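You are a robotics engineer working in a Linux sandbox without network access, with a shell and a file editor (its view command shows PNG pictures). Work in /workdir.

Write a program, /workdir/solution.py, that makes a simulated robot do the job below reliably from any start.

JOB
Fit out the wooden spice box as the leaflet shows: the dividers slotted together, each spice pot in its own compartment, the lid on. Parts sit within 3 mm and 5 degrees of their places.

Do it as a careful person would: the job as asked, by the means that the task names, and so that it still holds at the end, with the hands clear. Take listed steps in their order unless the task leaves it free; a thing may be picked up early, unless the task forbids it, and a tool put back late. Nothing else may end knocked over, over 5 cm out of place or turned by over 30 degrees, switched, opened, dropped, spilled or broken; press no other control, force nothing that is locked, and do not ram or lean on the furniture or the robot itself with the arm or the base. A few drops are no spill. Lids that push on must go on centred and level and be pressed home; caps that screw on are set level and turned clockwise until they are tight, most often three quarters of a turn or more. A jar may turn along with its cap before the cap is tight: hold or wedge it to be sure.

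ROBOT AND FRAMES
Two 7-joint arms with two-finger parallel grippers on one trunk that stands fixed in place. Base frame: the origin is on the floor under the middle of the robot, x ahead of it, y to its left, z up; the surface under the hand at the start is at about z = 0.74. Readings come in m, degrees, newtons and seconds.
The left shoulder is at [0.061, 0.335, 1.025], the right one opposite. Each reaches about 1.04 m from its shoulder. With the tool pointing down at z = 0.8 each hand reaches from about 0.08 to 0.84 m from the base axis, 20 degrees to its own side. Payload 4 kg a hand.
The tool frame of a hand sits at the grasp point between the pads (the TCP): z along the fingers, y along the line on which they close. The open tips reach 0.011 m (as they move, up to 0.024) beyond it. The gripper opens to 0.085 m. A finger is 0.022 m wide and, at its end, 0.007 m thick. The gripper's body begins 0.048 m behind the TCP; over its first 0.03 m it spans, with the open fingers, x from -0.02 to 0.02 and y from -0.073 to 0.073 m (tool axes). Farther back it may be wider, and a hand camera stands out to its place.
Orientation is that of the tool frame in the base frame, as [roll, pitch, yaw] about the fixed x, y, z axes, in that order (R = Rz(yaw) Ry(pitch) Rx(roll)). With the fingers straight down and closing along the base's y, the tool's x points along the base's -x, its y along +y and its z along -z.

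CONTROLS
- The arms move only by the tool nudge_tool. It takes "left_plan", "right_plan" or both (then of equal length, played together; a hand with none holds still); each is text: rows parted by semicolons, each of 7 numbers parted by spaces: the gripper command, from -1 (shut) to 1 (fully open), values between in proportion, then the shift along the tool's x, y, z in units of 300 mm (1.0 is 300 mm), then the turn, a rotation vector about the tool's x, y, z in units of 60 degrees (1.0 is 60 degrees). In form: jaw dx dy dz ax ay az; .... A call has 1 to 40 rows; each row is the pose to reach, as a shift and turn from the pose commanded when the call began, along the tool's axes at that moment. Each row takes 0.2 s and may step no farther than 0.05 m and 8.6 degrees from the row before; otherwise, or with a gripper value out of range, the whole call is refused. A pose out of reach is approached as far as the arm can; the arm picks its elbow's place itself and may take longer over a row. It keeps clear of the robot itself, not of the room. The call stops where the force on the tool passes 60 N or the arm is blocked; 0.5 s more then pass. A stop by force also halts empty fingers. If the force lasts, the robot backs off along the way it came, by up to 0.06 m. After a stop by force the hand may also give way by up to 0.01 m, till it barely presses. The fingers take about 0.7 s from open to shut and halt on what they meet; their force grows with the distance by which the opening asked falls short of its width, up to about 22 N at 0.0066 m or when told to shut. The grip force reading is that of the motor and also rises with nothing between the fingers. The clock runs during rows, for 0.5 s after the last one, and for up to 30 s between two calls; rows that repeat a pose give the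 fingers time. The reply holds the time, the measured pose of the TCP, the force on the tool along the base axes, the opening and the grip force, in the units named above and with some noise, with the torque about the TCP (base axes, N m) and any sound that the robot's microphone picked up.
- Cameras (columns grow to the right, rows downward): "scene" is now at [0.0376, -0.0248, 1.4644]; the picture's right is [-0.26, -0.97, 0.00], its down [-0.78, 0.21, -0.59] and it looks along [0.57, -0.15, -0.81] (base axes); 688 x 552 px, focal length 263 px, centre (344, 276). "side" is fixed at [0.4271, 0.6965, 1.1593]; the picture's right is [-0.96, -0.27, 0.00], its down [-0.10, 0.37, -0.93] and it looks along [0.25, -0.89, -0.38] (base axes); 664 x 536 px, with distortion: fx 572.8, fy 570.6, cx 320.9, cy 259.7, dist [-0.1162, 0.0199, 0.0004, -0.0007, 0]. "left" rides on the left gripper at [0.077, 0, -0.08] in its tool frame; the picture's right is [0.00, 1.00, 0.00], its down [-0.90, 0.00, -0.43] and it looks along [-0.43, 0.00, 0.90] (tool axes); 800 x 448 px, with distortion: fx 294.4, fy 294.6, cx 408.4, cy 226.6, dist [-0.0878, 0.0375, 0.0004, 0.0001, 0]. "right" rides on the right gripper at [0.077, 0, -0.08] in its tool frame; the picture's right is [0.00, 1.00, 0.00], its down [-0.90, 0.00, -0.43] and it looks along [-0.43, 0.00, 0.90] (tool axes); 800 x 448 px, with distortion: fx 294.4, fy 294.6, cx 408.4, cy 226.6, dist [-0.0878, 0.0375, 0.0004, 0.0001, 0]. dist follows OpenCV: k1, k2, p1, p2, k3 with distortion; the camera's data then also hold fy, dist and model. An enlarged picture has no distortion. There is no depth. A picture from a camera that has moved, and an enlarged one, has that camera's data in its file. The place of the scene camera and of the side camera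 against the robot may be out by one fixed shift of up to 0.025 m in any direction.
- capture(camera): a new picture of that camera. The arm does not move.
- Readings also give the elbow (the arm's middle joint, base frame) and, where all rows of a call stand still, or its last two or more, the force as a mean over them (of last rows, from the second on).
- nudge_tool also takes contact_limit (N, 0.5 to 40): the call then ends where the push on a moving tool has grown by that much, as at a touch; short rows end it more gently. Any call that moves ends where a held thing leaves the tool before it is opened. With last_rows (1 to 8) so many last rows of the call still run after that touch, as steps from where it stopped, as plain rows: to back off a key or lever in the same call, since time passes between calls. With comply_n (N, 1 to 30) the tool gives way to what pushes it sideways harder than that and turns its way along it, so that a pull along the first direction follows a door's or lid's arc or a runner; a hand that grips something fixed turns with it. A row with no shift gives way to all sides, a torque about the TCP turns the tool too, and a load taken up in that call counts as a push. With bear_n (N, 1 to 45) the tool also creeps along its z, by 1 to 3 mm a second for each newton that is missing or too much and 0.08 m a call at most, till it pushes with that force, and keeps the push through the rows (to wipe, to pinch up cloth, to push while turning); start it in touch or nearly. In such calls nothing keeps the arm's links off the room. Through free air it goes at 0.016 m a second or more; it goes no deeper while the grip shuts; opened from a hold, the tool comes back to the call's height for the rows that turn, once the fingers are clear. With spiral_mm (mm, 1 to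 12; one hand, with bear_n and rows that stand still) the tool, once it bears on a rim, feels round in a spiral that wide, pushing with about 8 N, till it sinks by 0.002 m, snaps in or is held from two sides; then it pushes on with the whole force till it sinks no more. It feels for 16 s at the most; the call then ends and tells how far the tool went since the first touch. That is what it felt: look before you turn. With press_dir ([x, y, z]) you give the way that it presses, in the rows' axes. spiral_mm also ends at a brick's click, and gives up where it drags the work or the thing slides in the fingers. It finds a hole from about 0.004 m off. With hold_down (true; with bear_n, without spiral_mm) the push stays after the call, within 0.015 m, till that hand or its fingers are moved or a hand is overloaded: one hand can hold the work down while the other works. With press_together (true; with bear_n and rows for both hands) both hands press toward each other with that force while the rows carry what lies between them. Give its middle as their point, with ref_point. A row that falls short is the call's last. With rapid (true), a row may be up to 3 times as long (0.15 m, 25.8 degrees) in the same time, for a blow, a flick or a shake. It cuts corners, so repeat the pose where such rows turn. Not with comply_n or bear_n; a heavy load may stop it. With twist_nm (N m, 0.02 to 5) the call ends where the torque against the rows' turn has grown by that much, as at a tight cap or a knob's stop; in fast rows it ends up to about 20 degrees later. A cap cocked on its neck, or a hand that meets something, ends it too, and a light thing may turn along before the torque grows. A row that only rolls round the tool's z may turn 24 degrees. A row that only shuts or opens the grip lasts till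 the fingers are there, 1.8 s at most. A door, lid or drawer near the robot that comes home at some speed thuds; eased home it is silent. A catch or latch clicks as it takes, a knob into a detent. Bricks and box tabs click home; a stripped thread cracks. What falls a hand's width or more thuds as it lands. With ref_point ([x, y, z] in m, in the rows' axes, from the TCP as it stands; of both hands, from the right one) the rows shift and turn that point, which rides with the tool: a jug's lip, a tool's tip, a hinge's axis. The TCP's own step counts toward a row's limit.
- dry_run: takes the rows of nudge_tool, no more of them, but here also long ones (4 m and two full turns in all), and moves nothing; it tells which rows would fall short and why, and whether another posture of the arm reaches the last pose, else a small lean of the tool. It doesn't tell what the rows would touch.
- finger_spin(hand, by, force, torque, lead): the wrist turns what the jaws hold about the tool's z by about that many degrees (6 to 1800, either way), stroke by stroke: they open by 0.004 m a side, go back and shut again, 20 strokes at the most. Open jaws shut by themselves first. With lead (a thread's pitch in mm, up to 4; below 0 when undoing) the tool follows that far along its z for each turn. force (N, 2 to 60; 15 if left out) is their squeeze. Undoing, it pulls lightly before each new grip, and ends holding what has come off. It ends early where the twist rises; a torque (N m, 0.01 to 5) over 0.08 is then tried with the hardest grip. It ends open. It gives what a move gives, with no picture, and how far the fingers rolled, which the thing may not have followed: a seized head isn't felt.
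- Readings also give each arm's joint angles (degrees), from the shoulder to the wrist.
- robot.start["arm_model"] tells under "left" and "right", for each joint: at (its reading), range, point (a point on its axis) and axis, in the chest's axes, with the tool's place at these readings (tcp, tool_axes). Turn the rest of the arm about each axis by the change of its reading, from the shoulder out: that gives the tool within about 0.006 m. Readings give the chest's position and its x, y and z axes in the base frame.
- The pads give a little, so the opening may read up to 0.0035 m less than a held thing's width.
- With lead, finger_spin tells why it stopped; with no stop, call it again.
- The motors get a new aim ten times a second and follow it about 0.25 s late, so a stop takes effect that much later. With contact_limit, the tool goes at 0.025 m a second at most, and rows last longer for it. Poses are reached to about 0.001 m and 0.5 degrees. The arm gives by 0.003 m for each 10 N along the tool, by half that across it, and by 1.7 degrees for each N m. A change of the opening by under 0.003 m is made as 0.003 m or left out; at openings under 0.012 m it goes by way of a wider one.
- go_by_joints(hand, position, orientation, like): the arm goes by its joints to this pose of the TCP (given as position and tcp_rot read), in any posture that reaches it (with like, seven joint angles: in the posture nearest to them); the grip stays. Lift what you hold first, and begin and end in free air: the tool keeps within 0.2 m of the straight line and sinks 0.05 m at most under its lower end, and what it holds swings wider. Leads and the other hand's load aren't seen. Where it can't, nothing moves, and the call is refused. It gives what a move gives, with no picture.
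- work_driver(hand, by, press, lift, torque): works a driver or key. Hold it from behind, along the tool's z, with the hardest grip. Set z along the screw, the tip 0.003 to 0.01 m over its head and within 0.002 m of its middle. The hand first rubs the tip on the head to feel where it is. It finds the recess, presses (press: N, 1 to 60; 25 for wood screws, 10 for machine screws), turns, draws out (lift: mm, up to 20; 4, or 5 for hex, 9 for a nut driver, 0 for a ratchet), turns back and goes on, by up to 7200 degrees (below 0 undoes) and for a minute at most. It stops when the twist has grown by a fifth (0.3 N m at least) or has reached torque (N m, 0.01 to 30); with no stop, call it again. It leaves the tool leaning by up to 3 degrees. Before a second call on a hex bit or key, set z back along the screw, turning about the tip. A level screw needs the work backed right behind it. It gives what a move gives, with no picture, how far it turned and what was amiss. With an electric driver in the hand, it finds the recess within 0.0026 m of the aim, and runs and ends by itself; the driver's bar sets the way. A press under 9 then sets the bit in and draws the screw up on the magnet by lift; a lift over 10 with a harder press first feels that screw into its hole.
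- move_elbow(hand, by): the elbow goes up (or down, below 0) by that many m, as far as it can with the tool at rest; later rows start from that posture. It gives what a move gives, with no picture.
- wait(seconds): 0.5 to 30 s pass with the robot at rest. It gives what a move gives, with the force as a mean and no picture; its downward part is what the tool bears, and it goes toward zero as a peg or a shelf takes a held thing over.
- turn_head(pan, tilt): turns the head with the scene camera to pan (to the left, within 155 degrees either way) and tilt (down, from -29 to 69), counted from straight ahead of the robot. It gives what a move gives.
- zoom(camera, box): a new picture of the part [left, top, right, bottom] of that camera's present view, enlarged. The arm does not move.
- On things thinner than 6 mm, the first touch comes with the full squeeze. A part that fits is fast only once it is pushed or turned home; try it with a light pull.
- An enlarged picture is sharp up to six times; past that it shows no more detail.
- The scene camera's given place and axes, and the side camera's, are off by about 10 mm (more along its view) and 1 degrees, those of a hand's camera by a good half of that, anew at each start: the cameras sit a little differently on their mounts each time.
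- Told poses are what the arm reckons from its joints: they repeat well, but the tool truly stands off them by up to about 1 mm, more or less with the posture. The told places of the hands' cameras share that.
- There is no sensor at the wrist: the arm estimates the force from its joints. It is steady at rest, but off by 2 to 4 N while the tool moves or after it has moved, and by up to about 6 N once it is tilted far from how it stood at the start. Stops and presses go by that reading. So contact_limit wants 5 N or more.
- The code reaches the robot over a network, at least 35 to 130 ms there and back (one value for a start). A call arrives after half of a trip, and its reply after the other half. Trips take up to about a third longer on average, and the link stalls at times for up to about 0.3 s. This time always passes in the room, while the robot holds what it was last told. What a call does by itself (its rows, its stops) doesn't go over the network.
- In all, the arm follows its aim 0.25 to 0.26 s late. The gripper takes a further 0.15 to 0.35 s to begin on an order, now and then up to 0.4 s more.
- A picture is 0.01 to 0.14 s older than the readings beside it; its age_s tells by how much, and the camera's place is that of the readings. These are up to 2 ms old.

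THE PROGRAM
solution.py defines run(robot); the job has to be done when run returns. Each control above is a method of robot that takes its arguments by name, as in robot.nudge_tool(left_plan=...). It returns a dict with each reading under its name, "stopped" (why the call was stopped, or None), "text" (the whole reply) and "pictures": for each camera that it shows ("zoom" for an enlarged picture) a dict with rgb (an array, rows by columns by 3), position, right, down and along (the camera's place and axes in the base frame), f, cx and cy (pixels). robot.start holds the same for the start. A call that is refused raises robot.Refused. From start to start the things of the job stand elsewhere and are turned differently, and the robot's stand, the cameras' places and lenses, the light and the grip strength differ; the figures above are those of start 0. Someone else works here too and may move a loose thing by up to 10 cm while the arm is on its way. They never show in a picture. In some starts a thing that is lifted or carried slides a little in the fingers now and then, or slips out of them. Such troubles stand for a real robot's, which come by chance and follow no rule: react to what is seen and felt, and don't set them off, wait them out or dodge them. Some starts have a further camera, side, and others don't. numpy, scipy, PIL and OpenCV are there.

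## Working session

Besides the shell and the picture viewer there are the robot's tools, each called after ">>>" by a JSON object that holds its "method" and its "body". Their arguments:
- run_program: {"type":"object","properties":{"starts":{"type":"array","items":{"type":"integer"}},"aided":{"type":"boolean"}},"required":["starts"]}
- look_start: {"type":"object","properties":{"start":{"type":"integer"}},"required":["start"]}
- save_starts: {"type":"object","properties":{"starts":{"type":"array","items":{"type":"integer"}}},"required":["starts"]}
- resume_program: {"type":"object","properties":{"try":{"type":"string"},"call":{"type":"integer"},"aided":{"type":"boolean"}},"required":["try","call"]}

Start 0 reads:
time: 0.0
left_position: [0.4458, 0.1106, 1.0416]
left_tcp_rot: [-180.0, 0.0, 179.9]
left_wrist_force: [0.0, 0.0, 0.0]
left_torque: [0.0, 0.0, 0.0]
left_width: 0.0851
left_grip_force: 0.0
left_joint angles: [8.0, 22.3, -31.8, 83.1, 11.8, 78.0, 139.7]
left_elbow: [0.2159, 0.3151, 1.4149]
right_position: [0.4368, -0.3224, 1.0736]
right_tcp_rot: [-180.0, 0.0, -179.9]
right_wrist_force: [0.0, 0.0, 0.0]
right_torque: [0.0, 0.0, 0.0]
right_width: 0.0851
right_grip_force: 0.1
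right_joint angles: [-52.3, 34.6, -91.0, 89.7, 34.6, 90.8, 141.8]
right_elbow: [0.1941, -0.522, 1.375]
chest position: [-0.0002, 0.0, 1.0247]
chest axes: [[1.0, 0.0004, 0.0], [-0.0004, 1.0, 0.0], [0.0, 0.0, 1.0]]
head pan, tilt: [-14.8, 53.9]
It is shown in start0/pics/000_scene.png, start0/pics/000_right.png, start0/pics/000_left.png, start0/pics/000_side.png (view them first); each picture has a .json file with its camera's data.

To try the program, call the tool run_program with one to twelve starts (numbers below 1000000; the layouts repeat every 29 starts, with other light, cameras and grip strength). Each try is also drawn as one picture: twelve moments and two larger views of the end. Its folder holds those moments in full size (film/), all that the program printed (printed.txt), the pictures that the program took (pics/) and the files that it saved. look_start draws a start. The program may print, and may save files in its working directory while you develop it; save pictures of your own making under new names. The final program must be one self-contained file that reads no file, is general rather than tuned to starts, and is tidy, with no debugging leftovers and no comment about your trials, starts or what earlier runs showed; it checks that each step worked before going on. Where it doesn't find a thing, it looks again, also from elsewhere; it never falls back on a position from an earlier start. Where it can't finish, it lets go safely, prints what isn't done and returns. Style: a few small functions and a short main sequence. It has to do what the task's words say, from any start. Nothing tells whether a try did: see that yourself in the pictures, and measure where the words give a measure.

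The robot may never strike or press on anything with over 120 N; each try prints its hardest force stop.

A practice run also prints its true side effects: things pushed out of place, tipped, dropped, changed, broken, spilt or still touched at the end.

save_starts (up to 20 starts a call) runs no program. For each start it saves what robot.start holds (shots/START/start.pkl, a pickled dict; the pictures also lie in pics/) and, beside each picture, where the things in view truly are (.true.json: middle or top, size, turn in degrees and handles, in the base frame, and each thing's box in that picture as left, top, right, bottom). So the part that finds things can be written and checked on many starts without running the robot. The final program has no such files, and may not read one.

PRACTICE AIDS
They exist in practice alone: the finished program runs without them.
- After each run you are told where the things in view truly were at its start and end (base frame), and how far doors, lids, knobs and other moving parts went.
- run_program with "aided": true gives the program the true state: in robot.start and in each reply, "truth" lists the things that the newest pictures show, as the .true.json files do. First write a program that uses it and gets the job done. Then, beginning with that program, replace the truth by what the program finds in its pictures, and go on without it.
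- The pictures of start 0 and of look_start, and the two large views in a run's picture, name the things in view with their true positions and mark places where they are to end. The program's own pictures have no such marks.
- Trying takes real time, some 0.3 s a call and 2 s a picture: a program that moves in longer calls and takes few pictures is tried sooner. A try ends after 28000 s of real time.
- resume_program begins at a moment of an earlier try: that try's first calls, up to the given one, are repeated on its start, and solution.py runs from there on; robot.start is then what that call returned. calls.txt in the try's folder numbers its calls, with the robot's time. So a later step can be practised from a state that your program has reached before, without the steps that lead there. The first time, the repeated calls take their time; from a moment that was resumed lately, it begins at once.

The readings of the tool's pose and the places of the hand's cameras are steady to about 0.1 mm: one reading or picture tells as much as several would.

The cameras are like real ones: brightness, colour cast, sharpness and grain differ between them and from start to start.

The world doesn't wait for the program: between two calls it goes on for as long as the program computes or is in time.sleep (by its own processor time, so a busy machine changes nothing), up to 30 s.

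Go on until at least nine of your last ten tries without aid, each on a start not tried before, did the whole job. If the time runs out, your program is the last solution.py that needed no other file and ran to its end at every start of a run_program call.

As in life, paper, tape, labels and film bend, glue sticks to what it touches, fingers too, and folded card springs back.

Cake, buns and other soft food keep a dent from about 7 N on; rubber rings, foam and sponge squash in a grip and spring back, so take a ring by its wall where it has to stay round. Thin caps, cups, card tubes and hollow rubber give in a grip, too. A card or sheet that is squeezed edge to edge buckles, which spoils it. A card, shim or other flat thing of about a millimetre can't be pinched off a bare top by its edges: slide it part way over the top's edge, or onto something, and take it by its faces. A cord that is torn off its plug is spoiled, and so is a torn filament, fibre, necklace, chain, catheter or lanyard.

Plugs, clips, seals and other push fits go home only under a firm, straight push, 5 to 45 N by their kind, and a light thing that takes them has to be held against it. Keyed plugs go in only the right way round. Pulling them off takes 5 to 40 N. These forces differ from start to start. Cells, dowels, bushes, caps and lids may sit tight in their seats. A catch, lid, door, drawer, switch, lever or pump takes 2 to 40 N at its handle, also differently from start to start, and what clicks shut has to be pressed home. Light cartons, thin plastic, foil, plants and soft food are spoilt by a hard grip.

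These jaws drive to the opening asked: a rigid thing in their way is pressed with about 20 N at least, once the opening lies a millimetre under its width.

```bash
cd /workdir; ls -laR . | head -50; for f in start0/pics/*.json; do echo $f; cat $f; echo; done; nproc; free -g; python3 -V; python3 -c "import cv2, scipy, numpy; print(cv2.__version__, scipy.__version__, numpy.__version__)"; pip list 2>/dev/null | head -50
```

```text
.:
total 16
drwxr-xr-x  4 agent agent 4096 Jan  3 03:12 .
drwxr-xr-x 22 root  root  4096 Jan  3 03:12 ..
drwxr-xr-x  2 agent agent 4096 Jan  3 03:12 pics
drwxr-xr-x  3 agent agent 4096 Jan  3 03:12 start0

./pics:
total 8
drwxr-xr-x 2 agent agent 4096 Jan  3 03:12 .
drwxr-xr-x 4 agent agent 4096 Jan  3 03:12 ..

./start0:
total 12
drwxr-xr-x 3 agent agent 4096 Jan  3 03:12 .
drwxr-xr-x 4 agent agent 4096 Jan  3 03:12 ..
drwxr-xr-x 2 agent agent 4096 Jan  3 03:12 pics

./start0/pics:
total 2160
drwxr-xr-x 2 agent agent   4096 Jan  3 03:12 .
drwxr-xr-x 3 agent agent   4096 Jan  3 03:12 ..
-rw-r--r-- 1 agent agent    273 Jan  1  1970 000_left.json
-rw-r--r-- 1 agent agent 528811 Jan  1  1970 000_left.png
-rw-r--r-- 1 agent agent    274 Jan  1  1970 000_right.json
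-rw-r--r-- 1 agent agent 547013 Jan  1  1970 000_right.png
-rw-r--r-- 1 agent agent    200 Jan  1  1970 000_scene.json
-rw-r--r-- 1 agent agent 552979 Jan  1  1970 000_scene.png
-rw-r--r-- 1 agent agent    278 Jan  1  1970 000_side.json
-rw-r--r-- 1 agent agent 547703 Jan  1  1970 000_side.png
start0/pics/000_left.json
{"position": [0.3699, 0.1104, 1.1226], "right": [0.0023, 1.0, 0.0017], "down": [0.9032, -0.0028, 0.4293], "along": [0.4293, 0.0006, -0.9032], "f": 294.4, "cx": 408.4, "cy": 226.6, "fy": 294.6, "dist": [-0.0878, 0.0375, 0.0004, 0.0001, 0], "model": "radial", "age_s": 0.043}
start0/pics/000_right.json
{"position": [0.3601, -0.3234, 1.1527], "right": [-0.0013, 1.0, 0.0015], "down": [0.9027, 0.0005, 0.4303], "along": [0.4303, 0.0019, -0.9027], "f": 294.4, "cx": 408.4, "cy": 226.6, "fy": 294.6, "dist": [-0.0878, 0.0375, 0.0004, 0.0001, 0], "model": "radial", "age_s": 0.053}
start0/pics/000_scene.json
{"position": [0.0376, -0.0248, 1.4644], "right": [-0.2558, -0.9667, 0.0], "down": [-0.7813, 0.2068, -0.5889], "along": [0.5693, -0.1507, -0.8082], "f": 262.9, "cx": 344.0, "cy": 276.0, "age_s": 0.048}
start0/pics/000_side.json
{"position": [0.4271, 0.6965, 1.1593], "right": [-0.9636, -0.2672, 0.0], "down": [-0.1013, 0.3653, -0.9254], "along": [0.2472, -0.8917, -0.3791], "f": 572.8, "cx": 320.9, "cy": 259.7, "fy": 570.6, "dist": [-0.1162, 0.0199, 0.0004, -0.0007, 0], "model": "radial", "age_s": 0.081}
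2
               total        used        free      shared  buff/cache   available
Mem:               3           0           3           0           0           3
Swap:              0           0           0
Python 3.13.15
4.12.0 1.16.1 2.3.5
```

View /workdir/start0/pics/000_scene.png

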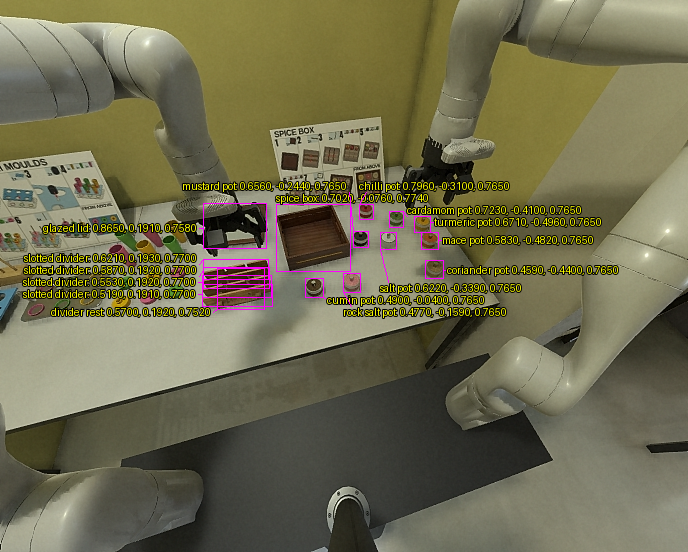

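View /workdir/start0/pics/000_right.png

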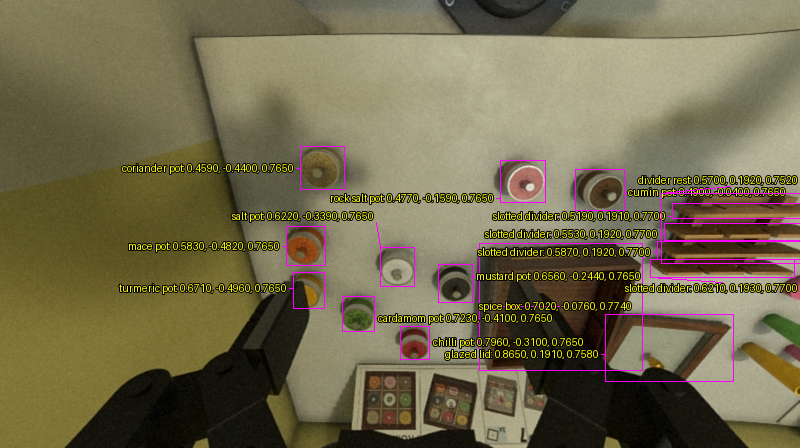

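View /workdir/start0/pics/000_left.png

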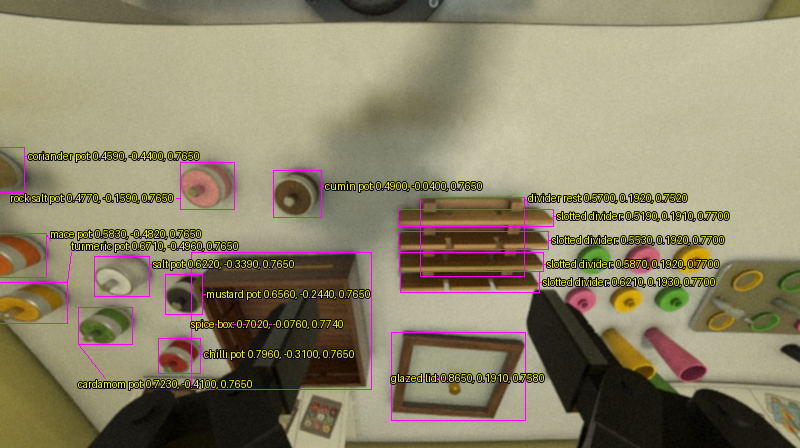

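View /workdir/start0/pics/000_side.png

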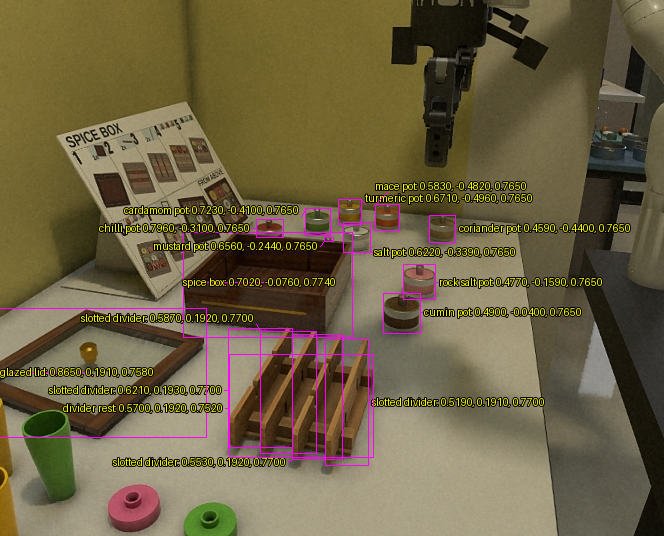

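>>> {"method": "save_starts", "body": {"starts": [0,1,2,3,4,5,6,7,8,9,10,11,12,13,14]}}

```text
shots/0: start.pkl, pics/000_scene.true.json, pics/000_right.true.json, pics/000_left.true.json, pics/000_side.true.json
shots/1: start.pkl, pics/000_scene.true.json, pics/000_right.true.json, pics/000_left.true.json, pics/000_side.true.json
shots/2: start.pkl, pics/000_scene.true.json, pics/000_right.true.json, pics/000_left.true.json, pics/000_side.true.json
shots/3: start.pkl, pics/000_scene.true.json, pics/000_right.true.json, pics/000_left.true.json, pics/000_side.true.json
shots/4: start.pkl, pics/000_scene.true.json, pics/000_right.true.json, pics/000_left.true.json, pics/000_side.true.json
shots/5: start.pkl, pics/000_scene.true.json, pics/000_right.true.json, pics/000_left.true.json, pics/000_side.true.json
shots/6: start.pkl, pics/000_scene.true.json, pics/000_right.true.json, pics/000_left.true.json, pics/000_side.true.json
shots/7: start.pkl, pics/000_scene.true.json, pics/000_right.true.json, pics/000_left.true.json, pics/000_side.true.json
shots/8: start.pkl, pics/000_scene.true.json, pics/000_right.true.json, pics/000_left.true.json, pics/000_side.true.json
shots/9: start.pkl, pics/000_scene.true.json, pics/000_right.true.json, pics/000_left.true.json, pics/000_side.true.json
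shots/10: start.pkl, pics/000_scene.true.json, pics/000_right.true.json, pics/000_left.true.json, pics/000_side.true.json
shots/11: start.pkl, pics/000_scene.true.json, pics/000_right.true.json, pics/000_left.true.json, pics/000_side.true.json
shots/12: start.pkl, pics/000_scene.true.json, pics/000_right.true.json, pics/000_left.true.json, pics/000_side.true.json
shots/13: start.pkl, pics/000_scene.true.json, pics/000_right.true.json, pics/000_left.true.json, pics/000_side.true.json
shots/14: start.pkl, pics/000_scene.true.json, pics/000_right.true.json, pics/000_left.true.json, pics/000_side.true.json
```

>>> {"method": "look_start", "body": {"start": 1}}

```text
time: 0.0
left_position: [0.4998, 0.2132, 1.0134]
left_tcp_rot: [-180.0, 0.0, -180.0]
left_wrist_force: [0.0, 0.0, 0.0]
left_torque: [0.0, 0.0, 0.0]
left_width: 0.0853
left_grip_force: 0.0
left_joint angles: [-14.7, 28.6, -46.6, 84.4, 21.0, 76.1, 146.5]
left_elbow: [0.2489, 0.3868, 1.397]
right_position: [0.5122, -0.319, 1.0355]
right_tcp_rot: [-180.0, 0.1, -179.9]
right_wrist_force: [0.0, 0.0, 0.0]
right_torque: [0.0, 0.0, 0.0]
right_width: 0.0853
right_grip_force: 0.0
right_joint angles: [40.4, 28.7, 62.9, 84.9, -25.6, 81.9, -156.7]
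right_elbow: [0.223, -0.2028, 1.3911]
chest position: [0.0, -0.0001, 1.0247]
chest axes: [[1.0, 0.0004, 0.0], [-0.0004, 1.0, 0.0], [0.0, 0.0, 1.0]]
head pan, tilt: [-2.7, 54.3]
pictures: runs/002_start1/pics/000_scene.png, runs/002_start1/pics/000_right.png, runs/002_start1/pics/000_left.png, runs/002_start1/pics/000_side.png
```

>>> {"method": "save_starts", "body": {"starts": [15,16,17,18,19,20,21,22,23,24,25,26,27,28]}}

```text
shots/15: start.pkl, pics/000_scene.true.json, pics/000_right.true.json, pics/000_left.true.json, pics/000_side.true.json
shots/16: start.pkl, pics/000_scene.true.json, pics/000_right.true.json, pics/000_left.true.json, pics/000_side.true.json
shots/17: start.pkl, pics/000_scene.true.json, pics/000_right.true.json, pics/000_left.true.json, pics/000_side.true.json
shots/18: start.pkl, pics/000_scene.true.json, pics/000_right.true.json, pics/000_left.true.json, pics/000_side.true.json
shots/19: start.pkl, pics/000_scene.true.json, pics/000_right.true.json, pics/000_left.true.json, pics/000_side.true.json
shots/20: start.pkl, pics/000_scene.true.json, pics/000_right.true.json, pics/000_left.true.json, pics/000_side.true.json
shots/21: start.pkl, pics/000_scene.true.json, pics/000_right.true.json, pics/000_left.true.json, pics/000_side.true.json
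shots/22: start.pkl, pics/000_scene.true.json, pics/000_right.true.json, pics/000_left.true.json, pics/000_side.true.json
shots/23: start.pkl, pics/000_scene.true.json, pics/000_right.true.json, pics/000_left.true.json, pics/000_side.true.json
shots/24: start.pkl, pics/000_scene.true.json, pics/000_right.true.json, pics/000_left.true.json, pics/000_side.true.json
shots/25: start.pkl, pics/000_scene.true.json, pics/000_right.true.json, pics/000_left.true.json, pics/000_side.true.json
shots/26: start.pkl, pics/000_scene.true.json, pics/000_right.true.json, pics/000_left.true.json, pics/000_side.true.json
shots/27: start.pkl, pics/000_scene.true.json, pics/000_right.true.json, pics/000_left.true.json, pics/000_side.true.json
shots/28: start.pkl, pics/000_scene.true.json, pics/000_right.true.json, pics/000_left.true.json, pics/000_side.true.json
```

```bash
cd /workdir; cat shots/0/pics/000_scene.true.json; echo; python3 -c "
import pickle
s=pickle.load(open('shots/0/start.pkl','rb'))
for k,v in s.items():
    if k=='pictures':
        for c,p in v.items(): print(c,{a:(b if a!='rgb' else b.shape) for a,b in p.items()})
    else: print(k,repr(v))
"; ls shots/*/pics
```

```text
{"time_s": 0.0, "things": [{"name": "spice box", "centre": [0.702, -0.076, 0.774], "size": [0.216, 0.216, 0.068], "yaw": -87.0, "tilt": 0, "foot_top_z": [0.74, 0.808], "box": [276, 204, 350, 271]}, {"name": "slotted divider", "centre": [0.519, 0.191, 0.77], "size": [0.199, 0.006, 0.038], "yaw": -89.0, "tilt": 180, "foot_top_z": [0.751, 0.789], "box": [202, 284, 272, 306]}, {"name": "slotted divider", "centre": [0.553, 0.192, 0.77], "size": [0.199, 0.006, 0.038], "yaw": -89.0, "tilt": 0, "foot_top_z": [0.751, 0.789], "box": [202, 275, 271, 297]}, {"name": "slotted divider", "centre": [0.587, 0.192, 0.77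], "size": [0.199, 0.006, 0.038], "yaw": -89.0, "tilt": 180, "foot_top_z": [0.751, 0.789], "box": [203, 267, 269, 288]}, {"name": "slotted divider", "centre": [0.621, 0.193, 0.77], "size": [0.199, 0.006, 0.038], "yaw": -89.0, "tilt": 0, "foot_top_z": [0.751, 0.789], "box": [203, 259, 268, 279]}, {"name": "turmeric pot", "centre": [0.671, -0.496, 0.765], "size": [0.053, 0.053, 0.051], "yaw": -29.0, "tilt": 0, "foot_top_z": [0.74, 0.791], "box": [414, 216, 430, 232]}, {"name": "chilli pot", "centre": [0.796, -0.31, 0.765], "size": [0.053, 0.053, 0.051], "yaw": 17.0, "tilt": 0, "foot_top_z": [0.74, 0.791], "box": [359, 204, 373, 219]}, {"name": "coriander pot", "centre": [0.459, -0.44, 0.765], "size": [0.053, 0.053, 0.051], "yaw": -89.0, "tilt": 0, "foot_top_z": [0.74, 0.791], "box": [425, 260, 443, 278]}, {"name": "cardamom pot", "centre": [0.723, -0.41, 0.765], "size": [0.053, 0.053, 0.051], "yaw": 80.0, "tilt": 0, "foot_top_z": [0.74, 0.791], "box": [389, 211, 403, 227]}, {"name": "salt pot", "centre": [0.622, -0.339, 0.765], "size": [0.053, 0.053, 0.051], "yaw": -52.0, "tilt": 0, "foot_top_z": [0.74, 0.791], "box": [380, 232, 396, 249]}, {"name": "mustard pot", "centre": [0.656, -0.244, 0.765], "size": [0.053, 0.053, 0.051], "yaw": 29.0, "tilt": 0, "foot_top_z": [0.74, 0.791], "box": [353, 231, 368, 247]}, {"name": "cumin pot", "centre": [0.49, -0.04, 0.765], "size": [0.053, 0.053, 0.051], "yaw": -83.0, "tilt": 0, "foot_top_z": [0.74, 0.791], "box": [305, 278, 323, 297]}, {"name": "rock salt pot", "centre": [0.477, -0.159, 0.765], "size": [0.053, 0.053, 0.051], "yaw": 159.0, "tilt": 0, "foot_top_z": [0.74, 0.791], "box": [343, 273, 360, 292]}, {"name": "mace pot", "centre": [0.583, -0.482, 0.765], "size": [0.053, 0.053, 0.051], "yaw": 131.0, "tilt": 0, "foot_top_z": [0.74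, 0.791], "box": [421, 232, 438, 249]}, {"name": "glazed lid", "centre": [0.865, 0.191, 0.758], "size": [0.216, 0.216, 0.036], "yaw": -97.0, "tilt": 0, "foot_top_z": [0.74, 0.776], "box": [203, 203, 266, 248]}, {"name": "divider rest", "centre": [0.57, 0.192, 0.752], "size": [0.14, 0.136, 0.024], "yaw": -89.0, "tilt": 0, "foot_top_z": [0.74, 0.764], "box": [217, 268, 264, 309]}]}
stopped None
text 'time: 0.0\nleft_position: [0.4458, 0.1106, 1.0416]\nleft_tcp_rot: [-180.0, 0.0, 179.9]\nleft_wrist_force: [0.0, 0.0, 0.0]\nleft_torque: [0.0, 0.0, 0.0]\nleft_width: 0.0851\nleft_grip_force: 0.0\nleft_joint angles: [8.0, 22.3, -31.8, 83.1, 11.8, 78.0, 139.7]\nleft_elbow: [0.2159, 0.3151, 1.4149]\nright_position: [0.4368, -0.3224, 1.0736]\nright_tcp_rot: [-180.0, 0.0, -179.9]\nright_wrist_force: [0.0, 0.0, 0.0]\nright_torque: [0.0, 0.0, 0.0]\nright_width: 0.0851\nright_grip_force: 0.1\nright_joint angles: [-52.3, 34.6, -91.0, 89.7, 34.6, 90.8, 141.8]\nright_elbow: [0.1941, -0.522, 1.375]\nchest position: [-0.0002, 0.0, 1.0247]\nchest axes: [[1.0, 0.0004, 0.0], [-0.0004, 1.0, 0.0], [0.0, 0.0, 1.0]]\nhead pan, tilt: [-14.8, 53.9]'
time 0.0
left_position [0.4458, 0.1106, 1.0416]
left_tcp_rot [-180.0, 0.0, 179.9]
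left_wrist_force [0.0, 0.0, 0.0]
left_torque [0.0, 0.0, 0.0]
left_width 0.0851
left_grip_force 0.0
left_joint angles [8.0, 22.3, -31.8, 83.1, 11.8, 78.0, 139.7]
left_elbow [0.2159, 0.3151, 1.4149]
right_position [0.4368, -0.3224, 1.0736]
right_tcp_rot [-180.0, 0.0, -179.9]
right_wrist_force [0.0, 0.0, 0.0]
right_torque [0.0, 0.0, 0.0]
right_width 0.0851
right_grip_force 0.1
right_joint angles [-52.3, 34.6, -91.0, 89.7, 34.6, 90.8, 141.8]
right_elbow [0.1941, -0.522, 1.375]
chest position [-0.0002, 0.0, 1.0247]
chest axes [[1.0, 0.0004, 0.0], [-0.0004, 1.0, 0.0], [0.0, 0.0, 1.0]]
head pan, tilt [-14.8, 53.9]
scene {'position': array([ 0.0376, -0.0248,  1.4644]), 'right': array([-0.2558, -0.9667,  0.    ]), 'down': array([-0.7813,  0.2068, -0.5889]), 'along': array([ 0.5693, -0.1507, -0.8082]), 'f': 262.9, 'cx': 344.0, 'cy': 276.0, 'age_s': 0.048, 'rgb': (552, 688, 3)}
right {'position': array([ 0.3601, -0.3234,  1.1527]), 'right': array([-0.0013,  1.    ,  0.0015]), 'down': array([9.027e-01, 5.000e-04, 4.303e-01]), 'along': array([ 0.4303,  0.0019, -0.9027]), 'f': 294.4, 'cx': 408.4, 'cy': 226.6, 'fy': 294.6, 'dist': array([-0.0878,  0.0375,  0.0004,  0.0001,  0.    ]), 'model': 'radial', 'age_s': 0.053, 'rgb': (448, 800, 3)}
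left {'position': array([0.3699, 0.1104, 1.1226]), 'right': array([0.0023, 1.    , 0.0017]), 'down': array([ 0.9032, -0.0028,  0.4293]), 'along': array([ 4.293e-01,  6.000e-04, -9.032e-01]), 'f': 294.4, 'cx': 408.4, 'cy': 226.6, 'fy': 294.6, 'dist': array([-0.0878,  0.0375,  0.0004,  0.0001,  0.    ]), 'model': 'radial', 'age_s': 0.043, 'rgb': (448, 800, 3)}
side {'position': array([0.4271, 0.6965, 1.1593]), 'right': array([-0.9636, -0.2672,  0.    ]), 'down': array([-0.1013,  0.3653, -0.9254]), 'along': array([ 0.2472, -0.8917, -0.3791]), 'f': 572.8, 'cx': 320.9, 'cy': 259.7, 'fy': 570.6, 'dist': array([-0.1162,  0.0199,  0.0004, -0.0007,  0.    ]), 'model': 'radial', 'age_s': 0.081, 'rgb': (536, 664, 3)}
arm_model {'left': {'at': [8.01, 22.27, -31.79, 83.11, 11.78, 78.0, 139.74], 'range': [[-175.0, 175.0], [-126.0, 126.0], [-175.0, 175.0], [2.0, 145.0], [-175.0, 175.0], [-117.0, 117.0], [-175.0, 175.0]], 'point': [[0.06, 0.33, -0.1284], [0.0608, 0.3353, 0.0], [0.1406, 0.3305, 0.1947], [0.2157, 0.3145, 0.3906], [0.3672, 0.1776, 0.3484], [0.4461, 0.1104, 0.3263], [0.4459, 0.1104, 0.1588]], 'axis': [[0.0, 0.0, -1.0], [0.1394, 0.9902, 0.0], [0.3753, -0.0528, 0.9254], [0.6012, 0.7738, -0.1996], [0.7454, -0.633, -0.2088], [0.6473, 0.7622, 0.0], [-0.0007, 0.0006, -1.0]], 'slides': [False, False, False, False, False, False, False], 'tcp': [0.4458, 0.1104, 0.0168], 'tool_axes': [[-1.0, 0.0013, 0.0007], [0.0013, 1.0, 0.0005], [-0.0007, 0.0006, -1.0]]}, 'right': {'at': [-52.29, 34.57, -90.95, 89.67, 34.55, 90.79, 141.82], 'range': [[-175.0, 175.0], [-126.0, 126.0], [-175.0, 175.0], [2.0, 145.0], [-175.0, 175.0], [-117.0, 117.0], [-175.0, 175.0]], 'point': [[0.06, -0.33, -0.1284], [0.0557, -0.3333, 0.0], [0.1237, -0.4316, 0.1732], [0.1934, -0.522, 0.3501], [0.3537, -0.3887, 0.3567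], [0.4367, -0.3229, 0.3582], [0.4366, -0.3227, 0.1907]], 'axis': [[0.0, 0.0, 1.0], [0.7911, 0.6117, 0.0], [-0.347, 0.4488, -0.8235], [-0.5168, 0.6412, 0.5673], [-0.7846, -0.6198, -0.0142], [-0.6199, 0.7847, 0.0003], [-0.0002, -0.0005, 1.0]], 'slides': [False, False, False, False, False, False, False], 'tcp': [0.4366, -0.3226, 0.0487], 'tool_axes': [[-1.0, -0.0022, -0.0002], [-0.0022, 1.0, 0.0005], [0.0002, 0.0005, -1.0]]}}
shots/0/pics:
000_left.json
000_left.png
000_left.true.json
000_right.json
000_right.png
000_right.true.json
000_scene.json
000_scene.png
000_scene.true.json
000_side.json
000_side.png
000_side.true.json

shots/1/pics:
000_left.json
000_left.png
000_left.true.json
000_right.json
000_right.png
000_right.true.json
000_scene.json
000_scene.png
000_scene.true.json
000_side.json
000_side.png
000_side.true.json

shots/10/pics:
000_left.json
000_left.png
000_left.true.json
000_right.json
000_right.png
000_right.true.json
000_scene.json
000_scene.png
000_scene.true.json
000_side.json
000_side.png
000_side.true.json

shots/11/pics:
000_left.json
000_left.png
000_left.true.json
000_right.json
000_right.png
000_right.true.json
000_scene.json
000_scene.png
000_scene.true.json
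000_side.json
000_side.png
000_side.true.json

shots/12/pics:
000_left.json
000_left.png
000_left.true.json
000_right.json
000_right.png
000_right.true.json
000_scene.json
000_scene.png
000_scene.true.json
000_side.json
000_side.png
000_side.true.json

shots/13/pics:
000_left.json
000_left.png
000_left.true.json
000_right.json
000_right.png
000_right.true.json
000_scene.json
000_scene.png
000_scene.true.json
000_side.json
000_side.png
000_side.true.json

shots/14/pics:
000_left.json
000_left.png
000_left.true.json
000_right.json
000_right.png
000_right.true.json
000_scene.json
000_scene.png
000_scene.true.json
000_side.json
000_side.png
000_side.true.json

shots/15/pics:
000_left.json
000_left.png
000_left.true.json
000_right.json
000_right.png
000_right.true.json
000_scene.json
000_scene.png
000_scene.true.json
000_side.json
000_side.png
000_side.true.json

shots/16/pics:
000_left.json
000_left.png
000_left.true.json
000_right.json
000_right.png
000_right.true.json
000_scene.json
000_scene.png
000_scene.true.json
000_side.json
000_side.png
000_side.true.json

shots/17/pics:
000_left.json
000_left.png
000_left.true.json
000_right.json
000_right.png
000_right.true.json
000_scene.json
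000_scene.png
000_scene.true.json
000_side.json
000_side.png
000_side.true.json

shots/18/pics:
000_left.json
000_left.png
000_left.true.json
000_right.json
000_right.png
000_right.true.json
000_scene.json
000_scene.png
000_scene.true.json
000_side.json
000_side.png
000_side.true.json

shots/19/pics:
000_left.json
000_left.png
000_left.true.json
000_right.json
000_right.png
000_right.true.json
000_scene.json
000_scene.png
000_scene.true.json
000_side.json
000_side.png
000_side.true.json

shots/2/pics:
000_left.json
000_left.png
000_left.true.json
000_right.json
000_right.png
000_right.true.json
000_scene.json
000_scene.png
000_scene.true.json
000_side.json
000_side.png
000_side.true.json

shots/20/pics:
000_left.json
000_left.png
000_left.true.json
000_right.json
000_right.png
000_right.true.json
000_scene.json
000_scene.png
000_scene.true.json
000_side.json
000_side.png
000_side.true.json

shots/21/pics:
000_left.json
000_left.png
000_left.true.json
000_right.json
000_right.png
000_right.true.json
000_scene.json
000_scene.png
000_scene.true.json
000_side.json
000_side.png
000_side.true.json

shots/22/pics:
000_left.json
000_left.png
000_left.true.json
000_right.json
000_right.png
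000_right.true.json
000_scene.json
000_scene.png
000_scene.true.json
000_side.json
000_side.png
000_side.true.json

shots/23/pics:
000_left.json
000_left.png
000_left.true.json
000_right.json
000_right.png
000_right.true.json
000_scene.json
000_scene.png
000_scene.true.json
000_side.json
000_side.png
000_side.true.json

shots/24/pics:
000_left.json
000_left.png
000_left.true.json
000_right.json
000_right.png
000_right.true.json
000_scene.json
000_scene.png
000_scene.true.json
000_side.json
000_side.png
000_side.true.json

shots/25/pics:
000_left.json
000_left.png
000_left.true.json
000_right.json
000_right.png
000_right.true.json
000_scene.json
000_scene.png
000_scene.true.json
000_side.json
000_side.png
000_side.true.json

shots/26/pics:
000_left.json
000_left.png
000_left.true.json
000_right.json
000_right.png
000_right.true.json
000_scene.json
000_scene.png
000_scene.true.json
000_side.json
000_side.png
000_side.true.json

shots/27/pics:
000_left.json
000_left.png
000_left.true.json
000_right.json
000_right.png
000_right.true.json
000_scene.json
000_scene.png
000_scene.true.json
000_side.json
000_side.png
000_side.true.json

shots/28/pics:
000_left.json
000_left.png
000_left.true.json
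000_right.json
000_right.png
000_right.true.json
000_scene.json
000_scene.png
000_scene.true.json
000_side.json
000_side.png
000_side.true.json

shots/3/pics:
000_left.json
000_left.png
000_left.true.json
000_right.json
000_right.png
000_right.true.json
000_scene.json
000_scene.png
000_scene.true.json
000_side.json
000_side.png
000_side.true.json

shots/4/pics:
000_left.json
000_left.png
000_left.true.json
000_right.json
000_right.png
000_right.true.json
000_scene.json
000_scene.png
000_scene.true.json
000_side.json
000_side.png
000_side.true.json

shots/5/pics:
000_left.json
000_left.png
000_left.true.json
000_right.json
000_right.png
000_right.true.json
000_scene.json
000_scene.png
000_scene.true.json
000_side.json
000_side.png
000_side.true.json

shots/6/pics:
000_left.json
000_left.png
000_left.true.json
000_right.json
000_right.png
000_right.true.json
000_scene.json
000_scene.png
000_scene.true.json
000_side.json
000_side.png
000_side.true.json

shots/7/pics:
000_left.json
000_left.png
000_left.true.json
000_right.json
000_right.png
000_right.true.json
000_scene.json
000_scene.png
000_scene.true.json
000_side.json
000_side.png
000_side.true.json

shots/8/pics:
000_left.json
000_left.png
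000_left.true.json
000_right.json
000_right.png
000_right.true.json
000_scene.json
000_scene.png
000_scene.true.json
000_side.json
000_side.png
000_side.true.json

shots/9/pics:
000_left.json
000_left.png
000_left.true.json
000_right.json
000_right.png
000_right.true.json
000_scene.json
000_scene.png
000_scene.true.json
000_side.json
000_side.png
000_side.true.json
```

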